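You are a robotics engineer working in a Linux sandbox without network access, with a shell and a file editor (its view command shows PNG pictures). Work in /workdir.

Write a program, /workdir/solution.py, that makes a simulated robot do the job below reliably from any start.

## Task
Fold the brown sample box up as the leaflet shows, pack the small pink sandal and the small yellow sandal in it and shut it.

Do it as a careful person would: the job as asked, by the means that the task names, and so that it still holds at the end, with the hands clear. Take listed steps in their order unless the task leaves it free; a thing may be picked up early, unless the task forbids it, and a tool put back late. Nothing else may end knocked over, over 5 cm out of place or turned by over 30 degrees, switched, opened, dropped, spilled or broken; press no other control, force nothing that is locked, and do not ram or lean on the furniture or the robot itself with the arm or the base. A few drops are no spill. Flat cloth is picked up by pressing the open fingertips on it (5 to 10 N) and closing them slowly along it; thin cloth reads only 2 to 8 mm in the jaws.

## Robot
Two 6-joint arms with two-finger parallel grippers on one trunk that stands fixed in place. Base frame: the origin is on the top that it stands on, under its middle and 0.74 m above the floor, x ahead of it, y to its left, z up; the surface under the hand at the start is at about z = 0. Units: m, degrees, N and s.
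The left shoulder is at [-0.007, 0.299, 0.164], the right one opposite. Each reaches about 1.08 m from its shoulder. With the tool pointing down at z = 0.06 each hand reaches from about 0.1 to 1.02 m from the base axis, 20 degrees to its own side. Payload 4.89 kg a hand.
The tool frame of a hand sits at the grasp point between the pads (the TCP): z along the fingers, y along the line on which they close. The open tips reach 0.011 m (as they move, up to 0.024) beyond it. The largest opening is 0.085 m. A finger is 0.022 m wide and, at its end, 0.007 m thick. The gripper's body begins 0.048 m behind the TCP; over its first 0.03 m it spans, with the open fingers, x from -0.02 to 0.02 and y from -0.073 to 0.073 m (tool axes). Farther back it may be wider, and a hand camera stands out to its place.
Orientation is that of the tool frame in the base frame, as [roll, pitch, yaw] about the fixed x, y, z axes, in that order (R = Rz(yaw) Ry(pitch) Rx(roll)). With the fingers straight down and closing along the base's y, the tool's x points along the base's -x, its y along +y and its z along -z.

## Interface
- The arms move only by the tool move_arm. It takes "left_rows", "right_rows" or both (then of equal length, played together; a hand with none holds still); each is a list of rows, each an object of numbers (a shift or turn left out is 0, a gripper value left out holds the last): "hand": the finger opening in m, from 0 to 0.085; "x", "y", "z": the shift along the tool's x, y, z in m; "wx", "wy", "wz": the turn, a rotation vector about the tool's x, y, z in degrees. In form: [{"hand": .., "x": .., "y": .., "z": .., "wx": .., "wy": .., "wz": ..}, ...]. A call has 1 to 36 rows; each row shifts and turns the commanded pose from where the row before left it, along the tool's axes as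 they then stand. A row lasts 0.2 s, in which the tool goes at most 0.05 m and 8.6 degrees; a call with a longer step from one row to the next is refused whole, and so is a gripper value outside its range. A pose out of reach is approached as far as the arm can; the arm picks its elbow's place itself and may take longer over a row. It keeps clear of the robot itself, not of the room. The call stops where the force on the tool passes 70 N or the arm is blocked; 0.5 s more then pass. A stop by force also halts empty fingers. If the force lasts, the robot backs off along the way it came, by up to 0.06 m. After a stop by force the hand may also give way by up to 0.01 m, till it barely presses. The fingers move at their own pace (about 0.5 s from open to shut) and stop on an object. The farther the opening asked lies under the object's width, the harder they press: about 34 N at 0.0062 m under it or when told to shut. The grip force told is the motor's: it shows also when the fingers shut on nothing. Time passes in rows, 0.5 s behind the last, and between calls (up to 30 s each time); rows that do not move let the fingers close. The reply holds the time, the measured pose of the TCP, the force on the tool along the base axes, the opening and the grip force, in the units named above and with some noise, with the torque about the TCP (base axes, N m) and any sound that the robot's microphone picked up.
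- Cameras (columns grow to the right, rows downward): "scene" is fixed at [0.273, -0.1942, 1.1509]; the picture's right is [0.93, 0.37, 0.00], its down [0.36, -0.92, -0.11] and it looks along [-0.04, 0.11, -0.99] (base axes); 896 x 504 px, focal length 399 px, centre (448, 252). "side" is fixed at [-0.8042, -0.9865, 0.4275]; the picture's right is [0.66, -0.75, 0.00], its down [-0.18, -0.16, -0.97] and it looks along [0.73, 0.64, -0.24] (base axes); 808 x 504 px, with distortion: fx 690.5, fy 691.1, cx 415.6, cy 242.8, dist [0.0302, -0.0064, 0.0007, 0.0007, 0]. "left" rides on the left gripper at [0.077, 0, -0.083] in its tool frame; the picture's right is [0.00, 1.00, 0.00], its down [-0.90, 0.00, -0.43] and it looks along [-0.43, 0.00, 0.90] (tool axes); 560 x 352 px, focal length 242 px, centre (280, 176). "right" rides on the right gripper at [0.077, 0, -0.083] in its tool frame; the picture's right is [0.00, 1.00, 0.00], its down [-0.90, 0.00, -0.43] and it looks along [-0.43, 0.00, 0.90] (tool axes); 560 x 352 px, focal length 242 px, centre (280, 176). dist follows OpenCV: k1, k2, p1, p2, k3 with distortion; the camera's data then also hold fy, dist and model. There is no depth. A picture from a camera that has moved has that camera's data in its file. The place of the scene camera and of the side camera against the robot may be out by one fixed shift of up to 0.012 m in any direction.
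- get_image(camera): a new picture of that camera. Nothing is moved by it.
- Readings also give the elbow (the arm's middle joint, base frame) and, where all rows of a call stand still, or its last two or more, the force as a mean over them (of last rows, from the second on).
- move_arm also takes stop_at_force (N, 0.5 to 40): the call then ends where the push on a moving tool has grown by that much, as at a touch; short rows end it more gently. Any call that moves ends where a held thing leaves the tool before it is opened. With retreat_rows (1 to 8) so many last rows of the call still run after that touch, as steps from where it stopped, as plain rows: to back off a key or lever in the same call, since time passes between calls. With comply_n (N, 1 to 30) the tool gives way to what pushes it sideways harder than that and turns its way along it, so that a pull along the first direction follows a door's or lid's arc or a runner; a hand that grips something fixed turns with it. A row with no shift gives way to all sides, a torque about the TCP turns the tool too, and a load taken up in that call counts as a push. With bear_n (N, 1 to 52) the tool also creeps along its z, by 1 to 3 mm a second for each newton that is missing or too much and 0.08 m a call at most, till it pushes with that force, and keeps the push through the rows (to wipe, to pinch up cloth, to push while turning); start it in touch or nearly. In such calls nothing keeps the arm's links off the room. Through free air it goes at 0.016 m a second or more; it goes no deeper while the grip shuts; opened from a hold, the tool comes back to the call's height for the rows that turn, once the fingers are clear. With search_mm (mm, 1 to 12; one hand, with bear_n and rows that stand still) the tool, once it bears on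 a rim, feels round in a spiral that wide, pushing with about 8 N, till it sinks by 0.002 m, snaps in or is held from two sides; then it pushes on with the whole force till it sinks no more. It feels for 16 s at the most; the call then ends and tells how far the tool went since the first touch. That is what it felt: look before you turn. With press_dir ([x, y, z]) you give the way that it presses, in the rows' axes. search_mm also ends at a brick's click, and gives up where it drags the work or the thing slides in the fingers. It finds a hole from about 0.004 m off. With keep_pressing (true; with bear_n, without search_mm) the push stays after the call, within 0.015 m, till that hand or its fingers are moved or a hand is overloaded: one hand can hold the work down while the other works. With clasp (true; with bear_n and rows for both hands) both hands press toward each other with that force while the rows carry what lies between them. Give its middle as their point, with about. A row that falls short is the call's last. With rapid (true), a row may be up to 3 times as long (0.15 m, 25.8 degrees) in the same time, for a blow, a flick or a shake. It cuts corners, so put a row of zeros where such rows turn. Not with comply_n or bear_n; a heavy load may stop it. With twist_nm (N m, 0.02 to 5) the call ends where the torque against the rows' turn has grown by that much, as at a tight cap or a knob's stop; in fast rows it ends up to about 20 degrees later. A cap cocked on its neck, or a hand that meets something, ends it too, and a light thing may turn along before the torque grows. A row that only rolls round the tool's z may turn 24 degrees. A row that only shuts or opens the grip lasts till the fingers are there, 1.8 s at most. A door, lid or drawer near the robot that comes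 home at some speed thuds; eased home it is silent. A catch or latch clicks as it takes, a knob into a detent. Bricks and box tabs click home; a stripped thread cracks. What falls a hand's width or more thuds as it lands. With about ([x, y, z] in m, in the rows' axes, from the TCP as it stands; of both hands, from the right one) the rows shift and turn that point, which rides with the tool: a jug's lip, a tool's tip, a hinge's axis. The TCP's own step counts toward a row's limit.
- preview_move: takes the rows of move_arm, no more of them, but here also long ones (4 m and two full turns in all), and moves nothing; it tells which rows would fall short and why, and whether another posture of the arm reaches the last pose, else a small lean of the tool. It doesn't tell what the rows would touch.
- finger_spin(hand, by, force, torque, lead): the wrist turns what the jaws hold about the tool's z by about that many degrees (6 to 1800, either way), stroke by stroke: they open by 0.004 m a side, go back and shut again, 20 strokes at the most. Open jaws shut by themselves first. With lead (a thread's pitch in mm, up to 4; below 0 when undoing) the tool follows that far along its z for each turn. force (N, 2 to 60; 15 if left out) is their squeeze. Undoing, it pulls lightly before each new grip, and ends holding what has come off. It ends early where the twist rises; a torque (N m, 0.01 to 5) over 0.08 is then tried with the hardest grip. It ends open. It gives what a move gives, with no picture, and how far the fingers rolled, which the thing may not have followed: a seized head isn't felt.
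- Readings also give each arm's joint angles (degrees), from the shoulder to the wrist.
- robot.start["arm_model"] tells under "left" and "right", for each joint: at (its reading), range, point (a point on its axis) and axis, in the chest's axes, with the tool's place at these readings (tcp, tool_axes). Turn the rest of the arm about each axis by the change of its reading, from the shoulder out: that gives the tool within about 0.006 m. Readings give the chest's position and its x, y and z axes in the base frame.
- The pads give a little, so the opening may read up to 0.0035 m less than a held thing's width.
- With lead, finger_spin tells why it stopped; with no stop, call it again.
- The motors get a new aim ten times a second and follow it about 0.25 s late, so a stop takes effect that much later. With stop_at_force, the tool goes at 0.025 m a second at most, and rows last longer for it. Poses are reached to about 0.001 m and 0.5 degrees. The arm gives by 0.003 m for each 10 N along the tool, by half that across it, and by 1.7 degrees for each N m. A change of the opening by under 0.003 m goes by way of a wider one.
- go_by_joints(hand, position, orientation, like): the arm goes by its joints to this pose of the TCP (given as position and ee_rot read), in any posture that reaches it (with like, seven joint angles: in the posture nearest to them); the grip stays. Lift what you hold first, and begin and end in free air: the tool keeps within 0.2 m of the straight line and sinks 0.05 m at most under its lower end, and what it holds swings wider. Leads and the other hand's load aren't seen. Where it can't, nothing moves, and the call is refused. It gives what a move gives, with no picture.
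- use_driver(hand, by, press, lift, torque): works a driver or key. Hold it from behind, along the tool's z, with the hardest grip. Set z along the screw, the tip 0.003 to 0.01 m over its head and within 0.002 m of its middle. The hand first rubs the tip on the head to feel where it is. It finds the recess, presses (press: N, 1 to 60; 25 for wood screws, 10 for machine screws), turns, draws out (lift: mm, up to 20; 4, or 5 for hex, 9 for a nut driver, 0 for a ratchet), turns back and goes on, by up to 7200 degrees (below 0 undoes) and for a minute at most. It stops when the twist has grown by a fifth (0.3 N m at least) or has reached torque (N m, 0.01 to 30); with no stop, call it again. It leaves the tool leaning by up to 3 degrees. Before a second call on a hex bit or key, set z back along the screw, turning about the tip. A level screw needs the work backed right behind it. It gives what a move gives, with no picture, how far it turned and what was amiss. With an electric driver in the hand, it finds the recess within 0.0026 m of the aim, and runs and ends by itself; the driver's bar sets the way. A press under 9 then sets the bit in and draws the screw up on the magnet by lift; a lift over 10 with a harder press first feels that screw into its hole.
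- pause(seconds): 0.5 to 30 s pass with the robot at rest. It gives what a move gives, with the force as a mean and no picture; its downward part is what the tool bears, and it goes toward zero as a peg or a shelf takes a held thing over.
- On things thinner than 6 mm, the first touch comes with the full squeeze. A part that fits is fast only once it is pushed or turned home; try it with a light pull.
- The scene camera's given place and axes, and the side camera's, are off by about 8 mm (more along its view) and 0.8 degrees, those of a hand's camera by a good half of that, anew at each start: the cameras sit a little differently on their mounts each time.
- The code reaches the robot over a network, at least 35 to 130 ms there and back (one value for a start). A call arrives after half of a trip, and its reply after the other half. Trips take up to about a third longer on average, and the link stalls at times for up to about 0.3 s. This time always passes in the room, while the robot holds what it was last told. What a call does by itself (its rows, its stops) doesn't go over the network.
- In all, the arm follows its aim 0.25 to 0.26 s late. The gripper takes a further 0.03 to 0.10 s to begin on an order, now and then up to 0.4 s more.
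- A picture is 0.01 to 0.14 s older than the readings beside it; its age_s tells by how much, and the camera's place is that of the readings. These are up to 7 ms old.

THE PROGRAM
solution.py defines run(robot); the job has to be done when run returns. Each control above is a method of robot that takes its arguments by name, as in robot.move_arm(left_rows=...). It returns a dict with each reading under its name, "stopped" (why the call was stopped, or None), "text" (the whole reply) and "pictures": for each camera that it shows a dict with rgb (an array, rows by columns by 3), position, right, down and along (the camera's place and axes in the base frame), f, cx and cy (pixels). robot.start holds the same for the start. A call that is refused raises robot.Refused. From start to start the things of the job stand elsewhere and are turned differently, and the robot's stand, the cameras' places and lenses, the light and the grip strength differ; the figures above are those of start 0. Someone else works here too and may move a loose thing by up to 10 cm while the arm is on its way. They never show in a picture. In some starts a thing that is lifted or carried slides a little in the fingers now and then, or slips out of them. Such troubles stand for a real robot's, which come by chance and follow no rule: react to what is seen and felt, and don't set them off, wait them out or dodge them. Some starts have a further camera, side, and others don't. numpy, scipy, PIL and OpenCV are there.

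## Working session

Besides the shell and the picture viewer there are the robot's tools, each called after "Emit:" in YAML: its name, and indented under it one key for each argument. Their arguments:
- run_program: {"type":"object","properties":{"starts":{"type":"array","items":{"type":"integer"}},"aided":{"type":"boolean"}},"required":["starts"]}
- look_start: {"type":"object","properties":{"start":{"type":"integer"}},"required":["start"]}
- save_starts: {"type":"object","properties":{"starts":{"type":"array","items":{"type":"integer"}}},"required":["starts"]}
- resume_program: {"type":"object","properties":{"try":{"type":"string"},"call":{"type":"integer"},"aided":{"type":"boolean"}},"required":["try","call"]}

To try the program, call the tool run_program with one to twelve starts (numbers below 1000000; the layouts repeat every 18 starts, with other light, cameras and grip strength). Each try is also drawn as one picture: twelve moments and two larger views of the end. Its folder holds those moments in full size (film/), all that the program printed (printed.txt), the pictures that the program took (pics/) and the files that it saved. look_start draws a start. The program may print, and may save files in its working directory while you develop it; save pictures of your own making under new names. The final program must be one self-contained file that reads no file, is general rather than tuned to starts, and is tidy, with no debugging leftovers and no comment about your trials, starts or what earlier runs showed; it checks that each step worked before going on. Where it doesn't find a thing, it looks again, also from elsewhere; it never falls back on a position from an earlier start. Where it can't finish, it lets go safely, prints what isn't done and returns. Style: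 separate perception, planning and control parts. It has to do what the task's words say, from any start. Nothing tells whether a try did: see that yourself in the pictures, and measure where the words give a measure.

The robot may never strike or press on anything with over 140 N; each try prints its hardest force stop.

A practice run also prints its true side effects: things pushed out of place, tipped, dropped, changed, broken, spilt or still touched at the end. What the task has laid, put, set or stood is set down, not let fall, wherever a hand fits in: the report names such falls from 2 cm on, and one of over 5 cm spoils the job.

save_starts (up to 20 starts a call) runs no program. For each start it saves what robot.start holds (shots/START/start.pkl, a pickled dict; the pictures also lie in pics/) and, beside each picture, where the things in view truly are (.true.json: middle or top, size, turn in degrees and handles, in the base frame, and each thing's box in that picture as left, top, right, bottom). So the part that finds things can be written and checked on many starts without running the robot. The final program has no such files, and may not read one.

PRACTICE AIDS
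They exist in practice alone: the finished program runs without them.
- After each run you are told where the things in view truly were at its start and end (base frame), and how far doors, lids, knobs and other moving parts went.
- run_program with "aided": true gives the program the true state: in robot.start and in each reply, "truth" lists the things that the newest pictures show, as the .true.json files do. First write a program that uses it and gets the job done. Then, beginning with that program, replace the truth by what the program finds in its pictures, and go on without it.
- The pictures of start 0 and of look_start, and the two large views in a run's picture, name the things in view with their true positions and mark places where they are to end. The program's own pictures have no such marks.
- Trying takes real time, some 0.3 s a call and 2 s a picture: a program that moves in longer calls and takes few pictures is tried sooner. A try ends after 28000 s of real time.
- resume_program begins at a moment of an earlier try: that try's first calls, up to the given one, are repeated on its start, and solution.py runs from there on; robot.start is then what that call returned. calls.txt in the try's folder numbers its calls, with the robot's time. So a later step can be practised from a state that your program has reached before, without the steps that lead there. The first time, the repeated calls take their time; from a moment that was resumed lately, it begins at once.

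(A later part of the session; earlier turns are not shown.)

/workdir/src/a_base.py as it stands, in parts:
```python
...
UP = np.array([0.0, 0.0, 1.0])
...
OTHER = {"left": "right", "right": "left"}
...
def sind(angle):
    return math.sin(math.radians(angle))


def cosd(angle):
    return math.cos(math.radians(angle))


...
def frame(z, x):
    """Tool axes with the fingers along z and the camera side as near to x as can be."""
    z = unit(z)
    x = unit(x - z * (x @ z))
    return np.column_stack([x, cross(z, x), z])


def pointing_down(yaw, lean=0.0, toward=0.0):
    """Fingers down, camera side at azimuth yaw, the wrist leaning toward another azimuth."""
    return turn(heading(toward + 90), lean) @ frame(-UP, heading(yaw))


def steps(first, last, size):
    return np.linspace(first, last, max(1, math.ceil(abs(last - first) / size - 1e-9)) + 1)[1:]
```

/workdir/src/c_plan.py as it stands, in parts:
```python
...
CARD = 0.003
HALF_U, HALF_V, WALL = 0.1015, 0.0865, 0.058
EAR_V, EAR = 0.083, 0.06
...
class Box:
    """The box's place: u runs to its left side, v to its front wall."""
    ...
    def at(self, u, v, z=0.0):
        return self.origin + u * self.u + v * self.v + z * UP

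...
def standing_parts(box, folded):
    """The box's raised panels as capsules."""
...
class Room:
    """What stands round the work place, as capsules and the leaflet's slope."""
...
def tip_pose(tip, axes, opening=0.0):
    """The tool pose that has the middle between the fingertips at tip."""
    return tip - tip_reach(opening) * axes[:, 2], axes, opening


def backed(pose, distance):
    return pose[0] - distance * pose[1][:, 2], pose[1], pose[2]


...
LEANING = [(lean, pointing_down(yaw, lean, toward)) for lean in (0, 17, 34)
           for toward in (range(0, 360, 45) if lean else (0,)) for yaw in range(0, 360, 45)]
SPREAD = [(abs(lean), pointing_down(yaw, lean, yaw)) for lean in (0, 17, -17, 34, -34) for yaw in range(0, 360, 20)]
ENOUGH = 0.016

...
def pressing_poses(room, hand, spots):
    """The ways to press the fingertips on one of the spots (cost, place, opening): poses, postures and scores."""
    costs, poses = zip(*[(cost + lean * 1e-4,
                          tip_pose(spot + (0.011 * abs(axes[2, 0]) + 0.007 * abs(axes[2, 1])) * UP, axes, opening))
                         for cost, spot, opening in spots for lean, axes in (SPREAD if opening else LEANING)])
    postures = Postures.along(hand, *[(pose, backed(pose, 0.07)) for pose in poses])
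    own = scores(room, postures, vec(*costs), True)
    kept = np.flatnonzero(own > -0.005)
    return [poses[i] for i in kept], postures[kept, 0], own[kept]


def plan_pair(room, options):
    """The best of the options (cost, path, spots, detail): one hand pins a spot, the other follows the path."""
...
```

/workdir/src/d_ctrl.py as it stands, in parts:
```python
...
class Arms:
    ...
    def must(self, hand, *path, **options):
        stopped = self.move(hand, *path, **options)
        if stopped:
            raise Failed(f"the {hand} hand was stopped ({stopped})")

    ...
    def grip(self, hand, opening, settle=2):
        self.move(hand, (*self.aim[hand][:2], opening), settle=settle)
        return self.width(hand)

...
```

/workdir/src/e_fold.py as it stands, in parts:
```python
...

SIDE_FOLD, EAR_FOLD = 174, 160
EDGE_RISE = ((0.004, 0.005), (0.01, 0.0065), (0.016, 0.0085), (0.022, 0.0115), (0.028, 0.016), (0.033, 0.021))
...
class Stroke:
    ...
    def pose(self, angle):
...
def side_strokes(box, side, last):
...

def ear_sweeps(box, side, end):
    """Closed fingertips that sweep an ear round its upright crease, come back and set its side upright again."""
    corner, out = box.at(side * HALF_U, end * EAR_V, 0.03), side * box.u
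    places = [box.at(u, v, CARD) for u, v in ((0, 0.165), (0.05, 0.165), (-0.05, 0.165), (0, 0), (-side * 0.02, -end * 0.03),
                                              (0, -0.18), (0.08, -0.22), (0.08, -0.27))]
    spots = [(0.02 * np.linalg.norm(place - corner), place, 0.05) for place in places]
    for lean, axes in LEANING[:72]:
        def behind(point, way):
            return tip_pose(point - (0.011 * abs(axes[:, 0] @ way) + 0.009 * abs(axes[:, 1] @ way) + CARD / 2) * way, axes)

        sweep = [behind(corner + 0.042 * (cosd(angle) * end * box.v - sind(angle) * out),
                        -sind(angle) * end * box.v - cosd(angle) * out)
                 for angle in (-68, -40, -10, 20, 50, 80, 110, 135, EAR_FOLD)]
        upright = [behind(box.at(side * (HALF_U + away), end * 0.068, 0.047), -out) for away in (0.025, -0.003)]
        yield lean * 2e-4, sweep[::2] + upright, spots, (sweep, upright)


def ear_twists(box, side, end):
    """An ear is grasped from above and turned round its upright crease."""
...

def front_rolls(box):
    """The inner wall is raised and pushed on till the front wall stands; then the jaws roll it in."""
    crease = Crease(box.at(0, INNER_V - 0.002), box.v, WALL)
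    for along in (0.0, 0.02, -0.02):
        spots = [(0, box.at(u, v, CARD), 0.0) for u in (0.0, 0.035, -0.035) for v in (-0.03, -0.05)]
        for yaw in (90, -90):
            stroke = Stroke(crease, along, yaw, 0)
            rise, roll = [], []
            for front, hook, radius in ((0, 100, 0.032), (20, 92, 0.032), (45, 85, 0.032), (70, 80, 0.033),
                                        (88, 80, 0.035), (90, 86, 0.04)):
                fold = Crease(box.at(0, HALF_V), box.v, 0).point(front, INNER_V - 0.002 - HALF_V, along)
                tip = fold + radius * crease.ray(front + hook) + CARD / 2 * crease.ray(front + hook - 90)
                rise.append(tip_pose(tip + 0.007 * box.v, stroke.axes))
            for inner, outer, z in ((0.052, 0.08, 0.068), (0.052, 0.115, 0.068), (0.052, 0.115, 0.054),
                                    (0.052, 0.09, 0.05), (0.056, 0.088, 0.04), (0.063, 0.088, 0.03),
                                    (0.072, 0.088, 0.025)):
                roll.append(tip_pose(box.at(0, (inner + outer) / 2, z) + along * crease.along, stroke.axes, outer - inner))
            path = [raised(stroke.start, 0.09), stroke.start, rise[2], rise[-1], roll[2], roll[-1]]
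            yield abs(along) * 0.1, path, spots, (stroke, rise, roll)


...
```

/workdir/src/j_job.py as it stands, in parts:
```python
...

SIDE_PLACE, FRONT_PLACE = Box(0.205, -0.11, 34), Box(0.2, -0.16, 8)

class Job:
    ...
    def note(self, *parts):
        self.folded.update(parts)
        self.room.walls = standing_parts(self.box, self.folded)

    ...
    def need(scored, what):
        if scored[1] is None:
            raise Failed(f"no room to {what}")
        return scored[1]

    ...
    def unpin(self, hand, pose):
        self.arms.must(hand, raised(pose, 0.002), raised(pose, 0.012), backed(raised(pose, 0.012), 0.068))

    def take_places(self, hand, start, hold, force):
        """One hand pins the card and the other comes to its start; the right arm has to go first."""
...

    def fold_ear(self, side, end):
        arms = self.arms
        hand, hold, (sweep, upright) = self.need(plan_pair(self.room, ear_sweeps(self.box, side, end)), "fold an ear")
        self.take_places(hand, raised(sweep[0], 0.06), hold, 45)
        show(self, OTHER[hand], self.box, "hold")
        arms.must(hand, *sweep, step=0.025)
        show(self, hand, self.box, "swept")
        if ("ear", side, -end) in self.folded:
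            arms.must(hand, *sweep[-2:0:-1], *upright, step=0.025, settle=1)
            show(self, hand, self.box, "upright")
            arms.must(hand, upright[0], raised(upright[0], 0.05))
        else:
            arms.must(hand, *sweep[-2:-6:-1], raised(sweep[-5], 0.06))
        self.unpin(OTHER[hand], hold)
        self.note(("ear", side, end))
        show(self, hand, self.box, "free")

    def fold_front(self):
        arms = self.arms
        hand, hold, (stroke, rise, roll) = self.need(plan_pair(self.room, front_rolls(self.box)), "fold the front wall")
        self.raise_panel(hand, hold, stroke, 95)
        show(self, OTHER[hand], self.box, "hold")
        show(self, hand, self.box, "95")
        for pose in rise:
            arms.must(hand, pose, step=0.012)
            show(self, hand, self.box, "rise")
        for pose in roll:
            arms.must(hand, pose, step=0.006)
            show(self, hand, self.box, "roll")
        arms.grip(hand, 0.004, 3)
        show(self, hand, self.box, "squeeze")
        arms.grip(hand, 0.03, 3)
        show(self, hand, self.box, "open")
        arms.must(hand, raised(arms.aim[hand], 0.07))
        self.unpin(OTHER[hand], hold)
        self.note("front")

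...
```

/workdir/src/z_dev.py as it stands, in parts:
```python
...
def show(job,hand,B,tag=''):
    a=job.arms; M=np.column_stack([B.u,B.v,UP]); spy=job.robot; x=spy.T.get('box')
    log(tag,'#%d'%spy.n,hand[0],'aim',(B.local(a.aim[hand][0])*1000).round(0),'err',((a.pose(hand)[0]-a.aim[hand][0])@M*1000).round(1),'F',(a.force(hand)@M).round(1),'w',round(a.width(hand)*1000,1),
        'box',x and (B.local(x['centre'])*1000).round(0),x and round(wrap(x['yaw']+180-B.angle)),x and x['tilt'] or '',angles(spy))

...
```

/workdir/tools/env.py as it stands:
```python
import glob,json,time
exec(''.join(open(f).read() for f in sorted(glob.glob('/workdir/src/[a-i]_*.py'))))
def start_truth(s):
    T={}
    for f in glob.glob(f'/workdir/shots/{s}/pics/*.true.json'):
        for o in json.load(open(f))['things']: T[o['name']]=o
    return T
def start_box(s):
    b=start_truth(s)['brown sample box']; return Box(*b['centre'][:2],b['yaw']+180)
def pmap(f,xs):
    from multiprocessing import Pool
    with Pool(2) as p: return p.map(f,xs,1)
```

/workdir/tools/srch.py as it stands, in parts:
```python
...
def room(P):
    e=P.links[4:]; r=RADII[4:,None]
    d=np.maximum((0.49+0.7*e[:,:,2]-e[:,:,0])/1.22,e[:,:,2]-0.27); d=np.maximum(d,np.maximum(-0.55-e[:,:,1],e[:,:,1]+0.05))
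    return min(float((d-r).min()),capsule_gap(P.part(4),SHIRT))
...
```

```bash
cd /workdir; python3 - <<'P'
p='/workdir/src/e_fold.py'; s=open(p).read()
a=s.index("def ear_sweeps"); b=s.index("def front_rolls")
s=s[:a]+'''def ear_twists(box, side, end, first):
    """An ear is grasped from above and turned round its upright crease."""
    corner, out = box.at(side * HALF_U, end * EAR_V, 0.031), side * box.u
    spots = [(0, box.at(u, v, CARD), 0.0) for u, v in ((0, 0.18), (0.08, 0.19), (-0.08, 0.19), (-side * 0.04, -end * 0.03),
                                                       (0, -0.18), (0.08, -0.22), (0.12, -0.25), (0.07, -0.335))]
    for lean in (0, 15, -15):
        for camera in (1, -1):
            path = []
            for angle in (first, *steps(first, EAR_FOLD, 20)):
                ray = cosd(angle) * end * box.v - sind(angle) * out
                axes = frame(-cosd(lean) * UP - sind(lean) * ray, camera * ray)
                path.append(tip_pose(corner + (0.045 - 0.01 * sind(lean)) * ray, axes))
            yield abs(lean) * 2e-4, path[::2] + path[-1:], spots, path


'''+s[b:]
s=s.replace("SIDE_FOLD, EAR_FOLD = 174, 160","SIDE_FOLD, EAR_FOLD = 174, 158")
open(p,'w').write(s)
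p='/workdir/src/c_plan.py'; s=open(p).read()
s=s.replace("""SPREAD = [(abs(lean), pointing_down(yaw, lean, yaw)) for lean in (0, 17, -17, 34, -34) for yaw in range(0, 360, 20)]
""","")
s=s.replace("(SPREAD if opening else LEANING)","LEANING")
open(p,'w').write(s)
p='/workdir/src/j_job.py'; s=open(p).read()
a=s.index("    def fold_ear"); b=s.index("    def fold_front")
s=s[:a]+'''    def fold_ear(self, side, end):
        arms = self.arms
        hand, hold, path = self.need(plan_pair(self.room, ear_twists(self.box, side, end, -39)), "fold an ear")
        start = opened(path[0], 0.035)
        self.take_places(hand, backed(start, 0.06), hold, 30)
        show(self, OTHER[hand], self.box, "hold")
        arms.must(hand, start)
        arms.grip(hand, 0.0, 3)
        show(self, hand, self.box, "grip")
        arms.must(hand, *path[1:], swing=8.4)
        show(self, hand, self.box, "twisted")
        arms.must(hand, *path[-2:-5:-1], swing=8.4)
        clear = opened(path[-4], 0.035)
        arms.must(hand, clear, clear, clear, backed(clear, 0.06))
        self.unpin(OTHER[hand], hold)
        self.note(("ear", side, end))
        show(self, hand, self.box, "free")

'''+s[b:]
s=s.replace("Box(0.205, -0.11, 34), Box(0.2, -0.16, 8)","Box(0.2, -0.135, 28), Box(0.165, -0.15, -10)")
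open(p,'w').write(s)
p='/workdir/src/c_plan.py'; s=open(p).read()
s=s.replace("def backed(","def opened(pose, opening):\n    return pose[0], pose[1], opening\n\n\ndef backed(")
open(p,'w').write(s)
P
cat > tools/s14.py <<'P'
exec(open('/workdir/tools/env.py').read())
import sys
for a in eval(sys.argv[1]):
    B=Box(*a); room=Room(); room.walls=standing_parts(B,{('side',1)}); o=[plan_pair(room,side_strokes(B,-1,174))]
    room.walls=standing_parts(B,{('side',1),('side',-1)})
    o+=[plan_pair(room,ear_twists(B,s,e,-39)) for s,e in ((1,1),(1,-1),(-1,1),(-1,-1))]+[plan_pair(room,front_rolls(B))]
    print(a,*['%s %d%s'%(n,m*1000,r[0][0] if r else '-') for n,(m,r) in zip('R LF LB RF RB front'.split(),o)],sep='  ')
P
python3 tools/s14.py "[(0.2,-0.135,28),(0.2,-0.13,30),(0.195,-0.13,28),(0.165,-0.15,-10),(0.16,-0.15,-10),(0.17,-0.14,-10),(0.165,-0.14,-7),(0.17,-0.13,-5),(0.16,-0.12,0),(0.175,-0.13,-10)]"
```

```text
(0.2, -0.135, 28)  R 10r  LF 19r  LB 30r  RF 13r  RB -5-  front 26l
(0.2, -0.13, 30)  R 9r  LF 22r  LB 26r  RF 13r  RB -5-  front 26l
(0.195, -0.13, 28)  R 15r  LF 22r  LB 30r  RF 7r  RB -5-  front 26l
(0.165, -0.15, -10)  R 18r  LF -2l  LB -5-  RF -5-  RB 10l  front 25l
(0.16, -0.15, -10)  R 19r  LF 1l  LB -5-  RF -5-  RB 13l  front 24l
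(0.17, -0.14, -10)  R 21r  LF -5-  LB 0r  RF -5-  RB 7l  front 25l
(0.165, -0.14, -7)  R 19r  LF -2l  LB 4r  RF -5-  RB 12l  front 21l
(0.17, -0.13, -5)  R 20r  LF -4l  LB 19r  RF -5-  RB 15l  front 19l
(0.16, -0.12, 0)  R 18r  LF 14l  LB 24r  RF -5-  RB 19l  front 18l
(0.175, -0.13, -10)  R 21r  LF -5-  LB 12r  RF -5-  RB 13l  front 25l
```

```bash
cd /workdir; ls; ls src exp tools; wc -l src/*; cat src/a_base.py src/b_kin.py
```

```text
__pycache__
exp
old
pics
runs
shots
solution.py
src
start0
tools
v
exp:
fw.py
x1.py
x10.py
x2.py
x3.py
x4.py
x5.py
x6.py
x7.py
x8.py
x9.py

src:
a_base.py
b_kin.py
c_plan.py
d_ctrl.py
e_fold.py
f_pack.py
j_job.py
z_dev.py

tools:
b.sh
env.py
l.sh
mont.py
rect.py
s1.py
s10.py
s11.py
s12.py
s13.py
s14.py
s15.py
s16.py
s17.py
s2.py
s3.py
s4.py
s5.py
s6.py
s7.py
s8.py
s9.py
srch.py
summ.py
t2.py
t_kin.py
   71 src/a_base.py
  139 src/b_kin.py
  191 src/c_plan.py
  147 src/d_ctrl.py
  111 src/e_fold.py
   32 src/f_pack.py
  169 src/j_job.py
   57 src/z_dev.py
  917 total
import math
import re

import cv2
import numpy as np
from scipy import ndimage, optimize
from scipy.spatial.transform import Rotation

# ----------------------------------------------------------------------------------------------
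# Geometry
# ----------------------------------------------------------------------------------------------

UP = np.array([0.0, 0.0, 1.0])
HANDS = ("left", "right")
OTHER = {"left": "right", "right": "left"}


def vec(*parts):
    return np.array(parts, float)


def unit(v):
    v = np.asarray(v, float)
    return v / math.sqrt(v @ v)


def cross(a, b):
    return vec(a[1] * b[2] - a[2] * b[1], a[2] * b[0] - a[0] * b[2], a[0] * b[1] - a[1] * b[0])


def sind(angle):
    return math.sin(math.radians(angle))


def cosd(angle):
    return math.cos(math.radians(angle))


def wrap(angle):
    return (angle + 180.0) % 360.0 - 180.0


def heading(angle):
    return vec(cosd(angle), sind(angle), 0.0)


def azimuth(v):
    return math.degrees(math.atan2(v[1], v[0]))


def turn(axis, angle):
    x, y, z = unit(axis)
    k = np.array([[0, -z, y], [z, 0, -x], [-y, x, 0]])
    return np.eye(3) + sind(angle) * k + (1 - cosd(angle)) * (k @ k)


def frame(z, x):
    """Tool axes with the fingers along z and the camera side as near to x as can be."""
    z = unit(z)
    x = unit(x - z * (x @ z))
    return np.column_stack([x, cross(z, x), z])


def pointing_down(yaw, lean=0.0, toward=0.0):
    """Fingers down, camera side at azimuth yaw, the wrist leaning toward another azimuth."""
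    return turn(heading(toward + 90), lean) @ frame(-UP, heading(yaw))


def steps(first, last, size):
    return np.linspace(first, last, max(1, math.ceil(abs(last - first) / size - 1e-9)) + 1)[1:]

# ----------------------------------------------------------------------------------------------
# Planning: arm kinematics and clearances
# ----------------------------------------------------------------------------------------------

MIRROR = {"right": vec(1, 1, 1), "left": vec(1, -1, 1)}
SHOULDER = vec(0.06, -0.42, 0.164)
JOINT_RANGE = np.array([[-170, 170], [-95, 112], [2, 164], [-66, 273], [-170, 170], [-175, 175]], float)
UPPER_ARM, FOREARM, WRIST_OFFSET, WRIST_LINK, TOOL_LENGTH = 0.425, 0.392, 0.134, 0.1, 0.242
RADII = vec(0.082, 0.06, 0.05, 0.055, 0.038, 0.04, 0.04, 0.04,
            0.042, 0.024, *[0.011, 0.011, 0.018, 0.018, 0.014, 0.014], *[0.006] * 4)
FOREARM_LINK, HAND_LINK, PAD_LINK = 4, 8, 16
POLE = (np.array([[(0, 0, 0), (0, 0, 0.04)], [(0.03, 0, 0.085), (-0.1, 0, 0.085)], [(-0.01, 0, 0.09), (-0.16, 0, 1.0)]]),
        vec(0.05, 0.035, 0.02))


def tip_reach(opening):
    """How far the fingertips stand out beyond the grasp point."""
    return np.sqrt(0.0575 ** 2 - (opening / 2 - 0.0057) ** 2) - 0.033


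def dots(a, b):
    return (a * b).sum(-1)


def level(angles):
    return np.stack([np.cos(angles), np.sin(angles), 0 * angles], -1)


def inverse_kinematics(hand, positions, axes):
    """The joint angles for each of the tool poses; not a number where a pose is out of reach."""
    m = MIRROR[hand]
    z, x = axes[..., 2] * m, axes[..., 0] * m
    wrist = positions * m - TOOL_LENGTH * z - SHOULDER
    with np.errstate(invalid="ignore"):
        pan = np.arctan2(wrist[..., 1], wrist[..., 0]) - np.arcsin(WRIST_OFFSET / np.hypot(wrist[..., 0], wrist[..., 1]))
        ahead, aside = level(pan), level(pan + np.pi / 2)
        link = np.cross(z, aside)
        size = np.sqrt(dots(link, link))
        link /= np.where(size < 0.2, np.nan, size)[..., None]
        root = wrist - WRIST_LINK * link
        r, h = dots(root, ahead), root[..., 2]
        elbow = np.arccos((r * r + h * h - UPPER_ARM ** 2 - FOREARM ** 2) / (2 * UPPER_ARM * FOREARM))
        lift = np.arctan2(r, h) - np.arctan2(FOREARM * np.sin(elbow), UPPER_ARM + FOREARM * np.cos(elbow))
        q = np.degrees(np.stack([pan, lift, elbow, lift + elbow - np.arctan2(-link[..., 2], dots(link, ahead)),
                                 np.arccos(dots(z, aside)), np.arctan2(dots(np.cross(x, link), z), -dots(link, x))], -1))
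        q[..., 3] = (q[..., 3] + 66) % 360 - 66
    return q


def forward_kinematics(hand, q):
    """The tool's place and axes, and the two ends of each arm link, for each set of joint angles."""
    m, q = MIRROR[hand], np.radians(q)
    ahead, aside = level(q[..., 0]), level(q[..., 0] + np.pi / 2)
    lift, elbow, bend, tilt, roll = (q[..., i, None] for i in range(1, 6))
    upper = np.sin(lift) * ahead + np.cos(lift) * UP
    fore = np.sin(lift + elbow) * ahead + np.cos(lift + elbow) * UP
    link = np.cos(lift + elbow - bend) * ahead - np.sin(lift + elbow - bend) * UP
    z = np.cos(tilt) * aside + np.sin(tilt) * np.cross(aside, link)
    x = -np.cos(roll) * link - np.sin(roll) * np.cross(z, link)
    shoulder = SHOULDER + 0 * aside
    hub = shoulder + 0.138 * aside
    joint = shoulder + 0.007 * aside + UPPER_ARM * upper
    first = joint + FOREARM * fore
    second = first + (WRIST_OFFSET - 0.007) * aside
    wrist = second + WRIST_LINK * link
    links = np.array([(shoulder - 0.16 * UP, shoulder - 0.01 * UP), (hub - 0.1 * aside, hub + 0.02 * aside),
                      (hub, hub + 0.4 * upper), (joint + 0.02 * aside, joint + 0.14 * aside),
                      (joint + 0.01 * fore, first), (first - 0.02 * aside, first + 0.12 * aside),
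                      (second - 0.01 * link, second + 0.11 * link), (wrist - 0.02 * z, wrist + 0.06 * z)])
    return ((wrist + TOOL_LENGTH * z) * m, np.stack([x * m, np.cross(z * m, x * m), z * m], -1),
            np.moveaxis(links, (0, 1), (-3, -2)) * m)


def hand_links(opening):
    """The gripper's body, camera, knuckles and pads in the tool frame."""
    t, half, o = tip_reach(opening), opening / 2, 0 * opening
    links = [((o, o, o - 0.15), (o, o, o - 0.1)), ((o + 0.08, o - 0.008, o - 0.09), (o + 0.08, o + 0.008, o - 0.09))]
    links += [((o, s * (half + 0.022), t - 0.052), (o, s * (0.052 + opening * 0.12), -0.065 - opening / 4)) for s in (1, -1)]
    links += [((o, s * (half + 0.008), t - 0.05), (o, o + s * 0.013, o - 0.077)) for s in (1, -1)]
    links += [((o, s * (half + 0.012), t - 0.045), (o, s * (half + 0.02), t - 0.052)) for s in (1, -1)]
    links += [((o + x, s * (half + 0.004), t - 0.005), (o + x, s * (half + 0.008), t - 0.04))
              for s in (1, -1) for x in (-0.006, 0.006)]
    return np.moveaxis(np.array(links), (0, 1, 2), (-3, -2, -1))


def capsule_gap(first, second):
    """The least distance between two sets of capsules, each as (pairs of ends, radii)."""
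    a, b = first[0][..., 0, :], second[0][..., 0, :]
    u, v = first[0][..., 1, :] - a, second[0][..., 1, :] - b
    bt, vt = b.swapaxes(-1, -2), v.swapaxes(-1, -2)
    uu, uv, vv = dots(u, u)[..., None] + 1e-12, u @ vt, dots(v, v)[..., None, :] + 1e-12
    uw, vw = dots(u, a)[..., None] - u @ bt, a @ vt - dots(v, b)[..., None, :]
    ww = dots(a, a)[..., None] + dots(b, b)[..., None, :] - 2 * a @ bt
    s = np.clip((uv * vw - vv * uw) / np.maximum(uu * vv - uv * uv, 1e-14), 0, 1)
    t = np.clip((uv * s + vw) / vv, 0, 1)
    s = np.clip((uv * t - uw) / uu, 0, 1)
    apart = np.sqrt(np.abs(ww + s * (s * uu + 2 * uw - 2 * t * uv) + t * (t * vv - 2 * vw)))
    return (apart - first[1][:, None] - second[1]).min((-1, -2))


class Postures:
    """One arm at an array of joint angles, as capsules."""

    def __init__(self, hand, q, openings):
        self.hand, self.reached = hand, ~np.isnan(q).any(-1)
        self.q, self.openings = np.nan_to_num(q), openings + np.zeros(q.shape[:-1])
        self.positions, self.axes, arm = forward_kinematics(hand, self.q)
        gripper = hand_links(self.openings) @ self.axes.swapaxes(-1, -2)[..., None, :, :]
        self.links = np.concatenate([arm, gripper + self.positions[..., None, None, :]], -3)

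    @classmethod
    def along(cls, hand, *paths):
        """The postures at the tool poses of paths that are all of one length."""
        positions, axes, openings = (np.array([[pose[i] for pose in path] for path in paths]) for i in range(3))
        return cls(hand, inverse_kinematics(hand, positions, axes), openings)

    def __getitem__(self, index):
        return Postures(self.hand, self.q[index], self.openings[index])

    def part(self, first=0, last=None):
        return self.links[..., first:last, :, :], RADII[first:last]

    def lowest(self, first, last=None):
        return (self.links[..., first:last, :, 2].min(-1) - RADII[first:last]).min(-1)

    def own_margin(self):
        """What is to spare toward the joint limits, the table, the pole and the arm itself."""
        joints = np.minimum(self.q - JOINT_RANGE[:, 0], JOINT_RANGE[:, 1] - self.q).min(-1)
        beyond = self.part(FOREARM_LINK + 1, PAD_LINK)
        return np.where(self.reached, np.min([
            (joints - 3) * 0.003, self.lowest(FOREARM_LINK, HAND_LINK + 2) - 0.01, capsule_gap(self.part(1), POLE),
            capsule_gap(beyond, self.part(0, 1)) - 0.025, capsule_gap(beyond, self.part(1, 3)) - 0.045,
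            capsule_gap(self.part(HAND_LINK, PAD_LINK), self.part(FOREARM_LINK, FOREARM_LINK + 1)) - 0.045], 0), -1.0)

    def margin_to(self, other):
        """What is to spare toward the other arm in all of its postures."""
        ends, radii = other.part(0, PAD_LINK - 4)
        ends = ends.reshape(-1, 2, 3)
        return capsule_gap(self.part(0, PAD_LINK - 4), (ends, np.resize(radii, len(ends)))) - 0.025
```

```bash
cd /workdir; cat src/c_plan.py src/d_ctrl.py
```

```text
# ----------------------------------------------------------------------------------------------
# Planning: the room, the box and free paths
# ----------------------------------------------------------------------------------------------

CARD = 0.003
HALF_U, HALF_V, WALL = 0.1015, 0.0865, 0.058
EAR_V, EAR = 0.083, 0.06
INNER_V, INNER = 0.151, 0.056
LID_V, FLAP_V, FLAP = -0.145, -0.308, 0.048
WING_U, WING = 0.096, 0.046


class Failed(Exception):
    """A step that can't be done or didn't work."""


class Box:
    """The box's place: u runs to its left side, v to its front wall."""

    def __init__(self, x, y, angle):
        self.origin, self.angle = vec(x, y, 0.0), wrap(angle)
        self.u, self.v = heading(angle), heading(angle + 90)

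    def at(self, u, v, z=0.0):
        return self.origin + u * self.u + v * self.v + z * UP

    def local(self, point):
        return (np.asarray(point) - self.origin) @ np.column_stack([self.u, self.v, UP])


def standing_parts(box, folded):
    """The box's raised panels as capsules."""
    lines = []
    for side in (1, -1):
        if ("side", side) in folded:
            lines.append((side * HALF_U, -EAR_V, side * HALF_U, EAR_V))
            for end in (1, -1):
                angle = 82 if ("ear", side, end) in folded else -41
                lines.append((side * HALF_U, end * EAR_V,
                              side * (HALF_U - EAR * sind(angle)), end * (EAR_V + EAR * cosd(angle))))
    if "front" in folded:
        lines.append((-HALF_U, EAR_V, HALF_U, EAR_V))
    ends = np.array([(box.at(*line[:2], z), box.at(*line[2:], z)) for line in lines for z in (0.02, 0.04, 0.056)])
    return (ends, np.full(len(ends), CARD / 2)) if lines else None


class Room:
    """What stands round the work place, as capsules and the leaflet's slope."""

    def __init__(self):
        self.heaps = (np.array([[(0.43, -0.02, 0.01), (0.43, 0.03, 0.01)], [(0.13, -0.72, -0.04), (0.13, -0.72, -0.04)],
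                                [(0.34, -0.62, -0.03), (0.6, -0.62, -0.03)]]), vec(0.115, 0.15, 0.11))
        self.leaflet_x = 0.49
        self.walls = None

    def margin(self, postures, walls=False):
        ends, radii = postures.part(FOREARM_LINK)
        x, y, z = np.moveaxis(ends, -1, 0)
        leaflet = np.max([(self.leaflet_x + 0.7 * z - x) / 1.22, z - 0.27, -0.55 - y, y + 0.05], axis=0)
        margins = [postures.own_margin(), (leaflet.min(-1) - radii).min(-1), capsule_gap((ends, radii), self.heaps)]
        if walls and self.walls:
            margins.append(capsule_gap((ends, radii), self.walls))
        return np.min(margins, 0)

    def path_margins(self, postures, walls=False):
        """The least margin along each path; a jump of the wrist counts as a failure."""
        jumps = (np.abs(np.diff(postures.q, axis=-2)) > 120).any((-1, -2))
        return np.where(jumps, -1.0, self.margin(postures, walls).min(-1))


def free_path(start, goal, margin):
    """Joint angles from start to goal along which margin(q) doesn't get worse than at the ends."""
    least = min(0.0, *margin(np.array([start, goal]))) - 0.002

    def reach(a, b):
        shares = steps(0, 1, 2.5 / max(2.5, np.abs(b - a).max()))
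        blocked = margin(a + (b - a) * shares[:, None]) < least
        return np.argmax(blocked) / len(shares) if blocked.any() else 1.0

    if reach(start, goal) == 1.0:
        return [start, goal]
    rng = np.random.default_rng(1)
    low = np.maximum(np.minimum(start, goal) - vec(35, 35, 45, 45, 30, 40), JOINT_RANGE[:, 0])
    high = np.minimum(np.maximum(start, goal) + vec(35, 35, 45, 45, 30, 40), JOINT_RANGE[:, 1])
    low[4], high[4] = max(low[4], 20), min(high[4], 160)
    weight = vec(1, 1, 1, 0.5, 0.5, 0.2)
    trees = [([start], [-1]), ([goal], [-1])]

    def grow(tree, target):
        near = int(np.argmin(np.abs((np.array(tree[0]) - target) * weight).sum(1)))
        share = reach(tree[0][near], target)
        if share > 0:
            tree[0].append(tree[0][near] + (target - tree[0][near]) * (share if share == 1.0 else 0.8 * share))
            tree[1].append(near)
        return share

    def branch(tree):
        nodes, i = [], len(tree[0]) - 1
        while i >= 0:
            nodes.append(tree[0][i])
            i = tree[1][i]
        return nodes

    for count in range(400):
        first, second = trees[count % 2], trees[1 - count % 2]
        if grow(first, rng.uniform(low, high)) > 0 and grow(second, first[0][-1]) == 1.0:
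            path = branch(trees[0])[::-1] + branch(trees[1])[1:]
            for _ in range(40):
                if len(path) < 3:
                    break
                i = int(rng.integers(len(path) - 2))
                j = int(rng.integers(i + 1, len(path) - 1))
                a = path[i] + (path[i + 1] - path[i]) * rng.uniform() ** 2
                b = path[j + 1] + (path[j] - path[j + 1]) * rng.uniform() ** 2
                if reach(path[i], path[j + 1]) == 1.0:
                    path = path[:i + 1] + path[j + 1:]
                elif reach(a, b) == 1.0:
                    path = path[:i + 1] + [a, b] + path[j + 1:]
            return path
    return None


def tip_pose(tip, axes, opening=0.0):
    """The tool pose that has the middle between the fingertips at tip."""
    return tip - tip_reach(opening) * axes[:, 2], axes, opening


def opened(pose, opening):
    return pose[0], pose[1], opening


def backed(pose, distance):
    return pose[0] - distance * pose[1][:, 2], pose[1], pose[2]


def raised(pose, height):
    return pose[0] + height * UP, pose[1], pose[2]


LEANING = [(lean, pointing_down(yaw, lean, toward)) for lean in (0, 17, 34)
           for toward in (range(0, 360, 45) if lean else (0,)) for yaw in range(0, 360, 45)]
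ENOUGH = 0.016


def scores(room, postures, costs, walls=False):
    return np.minimum(room.path_margins(postures, walls), 0.03) - costs


def pressing_poses(room, hand, spots):
    """The ways to press the fingertips on one of the spots (cost, place, opening): poses, postures and scores."""
    costs, poses = zip(*[(cost + lean * 1e-4,
                          tip_pose(spot + (0.011 * abs(axes[2, 0]) + 0.007 * abs(axes[2, 1])) * UP, axes, opening))
                         for cost, spot, opening in spots for lean, axes in LEANING])
    postures = Postures.along(hand, *[(pose, backed(pose, 0.07)) for pose in poses])
    own = scores(room, postures, vec(*costs), True)
    kept = np.flatnonzero(own > -0.005)
    return [poses[i] for i in kept], postures[kept, 0], own[kept]


def plan_pair(room, options):
    """The best of the options (cost, path, spots, detail): one hand pins a spot, the other follows the path."""
    options, best, presses = list(options), (-0.005, None), {}
    costs = vec(*[option[0] for option in options])
    postures = {hand: Postures.along(hand, *[option[1] for option in options]) for hand in HANDS}
    ranked = sorted(((own, hand, i) for hand in HANDS for i, own in enumerate(scores(room, postures[hand], costs))),
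                    reverse=True)
    for own, hand, i in ranked:
        if own <= best[0] or best[0] >= ENOUGH:
            break
        _, _, spots, detail = options[i]
        if (hand, id(spots)) not in presses:
            presses[hand, id(spots)] = pressing_poses(room, OTHER[hand], spots)
        poses, holder, margins = presses[hand, id(spots)]
        if poses:
            margins = np.minimum(margins, holder.margin_to(postures[hand][i]))
            if margins.max() > best[0]:
                best = (min(own, margins.max()), (hand, poses[np.argmax(margins)], detail))
    return best


def plan_alone(room, options, other):
    """The best of the options (cost, path) for either hand; other tells where the second hand stands."""
    options, best = list(options), (-0.005, None)
    for hand in HANDS:
        postures = Postures.along(hand, *[path for _, path in options])
        margins = np.minimum(scores(room, postures, vec(*[cost for cost, _ in options])),
                             postures.margin_to(Postures.along(OTHER[hand], [other[OTHER[hand]]])).min(-1))
        if margins.max() > best[0]:
            best = (margins.max(), (hand, options[np.argmax(margins)][1]))
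    return best

# ----------------------------------------------------------------------------------------------
# Control: the arms
# ----------------------------------------------------------------------------------------------

REST = {"left": (vec(0.3, 0.3, 0.3), pointing_down(180), 0.0),
        "right": (vec(-0.235, -0.625, 0.35), pointing_down(35), 0.0)}


class Arms:
    """Moves the hands along tool poses (position, axes, opening) and keeps track of their aims."""

    def __init__(self, robot, room):
        self.robot, self.room, self.reading = robot, room, robot.start
        self.aim = {hand: (*self.pose(hand), min(0.085, max(0.0, self.width(hand)))) for hand in HANDS}
        self.ceiling = 0.075

    def pose(self, hand):
        return (vec(*self.reading[hand + "_position"]),
                Rotation.from_euler("xyz", self.reading[hand + "_ee_rot"], degrees=True).as_matrix())

    def force(self, hand):
        return vec(*self.reading[hand + "_contact_force"])

    def width(self, hand):
        return self.reading[hand + "_gripper_width"]

    def astray(self, hand, way):
        slack = 0.006 + 0.0005 * np.linalg.norm(self.force(hand)) + 0.02 * way
        return np.linalg.norm(self.pose(hand)[0] - self.aim[hand][0]) > slack

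    def posture(self, hand):
        return Postures.along(hand, [self.aim[hand]])

    @staticmethod
    def between(start, path, step, swing):
        """The path cut into rows."""
        rows = []
        for pose in path:
            twist = Rotation.from_matrix(start[1].T @ pose[1]).as_rotvec()
            count = max(1, math.ceil(np.linalg.norm(pose[0] - start[0]) / step - 1e-9),
                        math.ceil(math.degrees(np.linalg.norm(twist)) / swing - 1e-9))
            rows += [(start[0] + (pose[0] - start[0]) * i / count,
                      start[1] @ Rotation.from_rotvec(twist * i / count).as_matrix(), pose[2])
                     for i in range(1, count + 1)]
            start = pose
        return rows

    def send(self, hand, poses, **options):
        rows, (position, axes, opening) = [], self.aim[hand]
        for pose in poses:
            change = (*(axes.T @ (pose[0] - position)), *Rotation.from_matrix(axes.T @ pose[1]).as_rotvec(degrees=True))
            rows.append(dict(zip(("x", "y", "z", "wx", "wy", "wz"), map(float, change))))
            if abs(pose[2] - opening) > 1e-6:
                rows[-1]["hand"] = float(pose[2])
            position, axes, opening = pose
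        self.reading = self.robot.move_arm(**{hand + "_rows": rows}, **options)
        way = np.linalg.norm(poses[-1][0] - self.aim[hand][0])
        self.aim[hand] = poses[-1]
        stopped = self.reading["stopped"]
        done = len(poses)
        if stopped:
            row = re.search(r"row (\d+)", stopped)
            done = min(done, int(row.group(1))) if row else done
        if stopped or self.astray(hand, way):
            self.aim[hand] = (*self.pose(hand), poses[done - 1][2])
            stopped = stopped or "fell short"
        return stopped, done

    def move(self, hand, *path, step=0.04, swing=7.5, settle=0, **options):
        """Follows the path; returns why it ended early, or None. A card's edge that leaves the pads is no stop."""
        rows = self.between(self.aim[hand], path, step, swing)
        rows += [rows[-1]] * settle
        for _ in range(len(rows) // 36 + 12):
            stopped, done = self.send(hand, rows[:36], **options)
            if stopped and "held thing" not in stopped:
                return stopped
            rows = self.between(self.aim[hand], rows[done - 1:], step, swing) if stopped else rows[done:]
            if not rows:
                return None
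        return "stopped again and again"

    def must(self, hand, *path, **options):
        stopped = self.move(hand, *path, **options)
        if stopped:
            raise Failed(f"the {hand} hand was stopped ({stopped})")

    def push(self, hand, direction, force, shifts):
        """Pushes that way with a steady force while the hand makes the shifts; returns why it was stopped, or None."""
        position, axes, opening = self.aim[hand]
        self.send(hand, [(position + shift, axes, opening) for shift in shifts],
                  bear_n=force, press_dir=[float(part) for part in direction @ axes])
        self.aim[hand] = (*self.pose(hand), opening)
        return self.reading["stopped"]

    def settle(self, hand, pose):
        """Goes to a pose in free air and takes the place it reads there as its aim."""
        self.must(hand, pose, settle=2)
        self.aim[hand] = (*self.pose(hand), pose[2])

    def grip(self, hand, opening, settle=2):
        self.move(hand, (*self.aim[hand][:2], opening), settle=settle)
        return self.width(hand)

    def plan_travel(self, hand, pose, other):
        opening = max(pose[2], self.aim[hand][2])
        ends = Postures.along(hand, [(*end[:2], opening) for end in (self.aim[hand], pose)])
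        lowest = min(self.ceiling, ends.lowest(HAND_LINK).min())

        def margin(q):
            postures = Postures(hand, q, opening)
            return np.min([self.room.margin(postures, True), postures.margin_to(other),
                           postures.lowest(HAND_LINK) - lowest], 0)

        if not ends.reached.all() or ends.margin_to(other)[0, 1] < -0.006:
            return None
        corners = free_path(*ends.q[0], margin)
        if corners is None:
            return None
        path, last = [], self.aim[hand]
        joints = np.array([a + (b - a) * share for a, b in zip(corners, corners[1:])
                           for share in steps(0, 1, 1 / max(1.0, np.abs(b - a).max()))])
        dense = [(position, axes, pose[2]) for position, axes in zip(*forward_kinematics(hand, joints)[:2])]
        for here, ahead in zip(dense, dense[1:]):
            if (np.linalg.norm(ahead[0] - last[0]) > 0.047
                    or np.trace(last[1].T @ ahead[1]) < 1 + 2 * cosd(8.2)):
                path.append(here)
                last = here
        return path + [pose]

    def travel(self, hand, pose):
        """Goes through free air to the pose."""
        for _ in range(3):
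            path = self.plan_travel(hand, pose, self.posture(OTHER[hand]))
            if path is None:
                raise Failed(f"no free path for the {hand} hand")
            stopped = self.move(hand, *path, step=0.048, swing=8.3)
            self.aim[hand] = (*self.pose(hand), pose[2])
            if not stopped:
                return
            log("travel stopped", stopped, self.pose(hand)[0], pose[0])
        raise Failed(f"the {hand} hand was stopped ({stopped})")

    def rest(self, hand):
        if np.linalg.norm(self.aim[hand][0] - REST[hand][0]) > 0.03:
            self.travel(hand, REST[hand])
```

```bash
cd /workdir; cat src/e_fold.py src/f_pack.py
```

```text
# ----------------------------------------------------------------------------------------------
# Planning: the folds
# ----------------------------------------------------------------------------------------------

SIDE_FOLD, EAR_FOLD = 174, 158
EDGE_RISE = ((0.004, 0.005), (0.01, 0.0065), (0.016, 0.0085), (0.022, 0.0115), (0.028, 0.016), (0.033, 0.021))


class Crease:
    """A crease that lies on the table, with the panel that hangs on it."""

    def __init__(self, middle, out, reach):
        self.middle, self.out, self.reach = middle + CARD / 2 * UP, out, reach
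        self.along = cross(UP, out)

    def ray(self, angle):
        return cosd(angle) * self.out + sind(angle) * UP

    def point(self, angle, radius, along=0.0):
        return self.middle + along * self.along + radius * self.ray(angle)

    def grasp(self, angle, along, camera, opening, radius=0.05):
        return self.point(angle, radius, along), frame(-self.ray(angle), camera * self.along), opening


def side_crease(box, side):
    return Crease(box.at(side * HALF_U, 0), side * box.u, WALL + 0.0005)


class Stroke:
    """Closed fingertips on a flat panel: they push on its edge while it rises, then on its back."""

    def __init__(self, crease, along, yaw, lean):
        self.crease, self.along, self.lean = crease, along, lean
        self.axes = pointing_down(azimuth(crease.out) + yaw)
        self.start = tip_pose(crease.point(0, crease.reach + 0.012, along) - CARD / 2 * UP, self.axes)

    def pose(self, angle):
        crease = self.crease
        axes = turn(crease.along, self.lean * np.interp(angle, (70, 130), (0, 1))) @ self.axes
        along = np.interp(angle, (60, 140), (self.along, np.clip(self.along, -0.055, 0.055)))
        radius = crease.reach - np.interp(angle, (55, 70, 95, 120), (0.0085, 0.006, 0.006, 0.011))
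        aside = np.interp(angle, (20, 60, 100, 180), (0.004, 0.0045, 0.007, 0.0035))
        height = np.interp(angle, (0, 15, 60, 100, 180), (-0.0027, -0.0045, -0.0005, 0.0, 0.001))
        return tip_pose(crease.point(angle, radius, along) + aside * crease.out + height * UP, axes)

    def arc(self, first, last, size):
        return [self.pose(angle) for angle in steps(first, last, size)]


def side_strokes(box, side, last):
    crease = side_crease(box, side)
    for along in (0.0, -0.04, 0.04, -0.07, 0.07):
        spots = [(0, crease.point(0, -depth, along) + CARD / 2 * UP, 0.0) for depth in (0.12, 0.15, 0.18)]
        for lean in (0, 25):
            for yaw in (90, -90):
                stroke = Stroke(crease, along, yaw, lean)
                yield lean * 2e-4, [raised(stroke.start, 0.09), stroke.start] + stroke.arc(45, last, 45), spots, stroke


def ear_twists(box, side, end, first):
    """An ear is grasped from above and turned round its upright crease."""
    corner, out = box.at(side * HALF_U, end * EAR_V, 0.031), side * box.u
    spots = [(0, box.at(u, v, CARD), 0.0) for u, v in ((0, 0.18), (0.08, 0.19), (-0.08, 0.19), (-side * 0.04, -end * 0.03),
                                                       (0, -0.18), (0.08, -0.22), (0.12, -0.25), (0.07, -0.335))]
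    for lean in (0, 15, -15):
        for camera in (1, -1):
            path = []
            for angle in (first, *steps(first, EAR_FOLD, 20)):
                ray = cosd(angle) * end * box.v - sind(angle) * out
                axes = frame(-cosd(lean) * UP - sind(lean) * ray, camera * ray)
                path.append(tip_pose(corner + (0.045 - 0.01 * sind(lean)) * ray, axes))
            yield abs(lean) * 2e-4, path[::2] + path[-1:], spots, path


def front_rolls(box):
    """The inner wall is raised and pushed on till the front wall stands; then the jaws roll it in."""
    crease = Crease(box.at(0, INNER_V - 0.002), box.v, WALL)
    for along in (0.0, 0.02, -0.02):
        spots = [(0, box.at(u, v, CARD), 0.0) for u in (0.0, 0.035, -0.035) for v in (-0.03, -0.05)]
        for yaw in (90, -90):
            stroke = Stroke(crease, along, yaw, 0)
            rise, roll = [], []
            for front, hook, radius in ((0, 100, 0.032), (20, 92, 0.032), (45, 85, 0.032), (70, 80, 0.033),
                                        (88, 80, 0.035), (90, 86, 0.04)):
                fold = Crease(box.at(0, HALF_V), box.v, 0).point(front, INNER_V - 0.002 - HALF_V, along)
                tip = fold + radius * crease.ray(front + hook) + CARD / 2 * crease.ray(front + hook - 90)
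                rise.append(tip_pose(tip + 0.007 * box.v, stroke.axes))
            for inner, outer, z in ((0.052, 0.08, 0.068), (0.052, 0.115, 0.068), (0.052, 0.115, 0.054),
                                    (0.052, 0.09, 0.05), (0.056, 0.088, 0.04), (0.063, 0.088, 0.03),
                                    (0.072, 0.088, 0.025)):
                roll.append(tip_pose(box.at(0, (inner + outer) / 2, z) + along * crease.along, stroke.axes, outer - inner))
            path = [raised(stroke.start, 0.09), stroke.start, rise[2], rise[-1], roll[2], roll[-1]]
            yield abs(along) * 0.1, path, spots, (stroke, rise, roll)


def carry_paths(box, goal, sides=(1, -1)):
    """The box is slid to the goal by a side wall."""
    swing = wrap(goal.angle - box.angle)
    count = max(1, math.ceil(abs(swing) / 7), math.ceil(np.linalg.norm(goal.origin - box.origin) / 0.02))
    stages = [Box(*(box.origin + (goal.origin - box.origin) * share)[:2], box.angle + swing * share)
              for share in np.linspace(0, 1, count + 1)[1:]]
    for side in sides:
        for along in (0.0, 0.03, -0.03):
            for camera in (1, -1):
                crease = side_crease(box, side)
                held = crease.grasp(90, along, camera, 0.0)
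                start = (held[0] + 0.016 * crease.out, held[1], 0.07)
                yield abs(along) * 0.05, [backed(start, 0.06), start, (*held[:2], 0.035), held] + [
                    side_crease(stage, side).grasp(90, along, camera, 0.0) for stage in stages]


# ----------------------------------------------------------------------------------------------
# Planning: the sandals
# ----------------------------------------------------------------------------------------------

SANDAL_LENGTH, SANDAL_WIDTH = 0.136, 0.053


class Sandal:
    """A sandal's middle and the way that its toe points."""

    def __init__(self, x, y, angle):
        self.middle, self.angle = vec(x, y, 0.0), wrap(angle)

    def spine(self):
        reach = (SANDAL_LENGTH - SANDAL_WIDTH) / 2
        return self.middle + np.linspace(-reach, reach, 7)[:, None] * heading(self.angle)

    def grasp(self, flip, lean, opening, height=0.0):
        """The jaws across the waist, their tips just over the ground."""
        axes = turn(heading(self.angle + 90), lean) @ pointing_down(self.angle + flip)
        tip = self.middle + (height + 0.002 + 0.011 * abs(sind(lean))) * UP
        return tip - tip_reach(0.04) * axes[:, 2], axes, opening


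def sandal_moves(sandal, goals, height=0.0):
    for cost, goal in goals:
        for flip in (0, 180):
            for lean in (0, 20, -20):
                pick, place = sandal.grasp(flip, lean, 0.07), goal.grasp(flip, lean, 0.06, height)
                yield cost + abs(lean) * 2e-4, [raised(pick, 0.12), pick, raised(place, 0.12), place]
```

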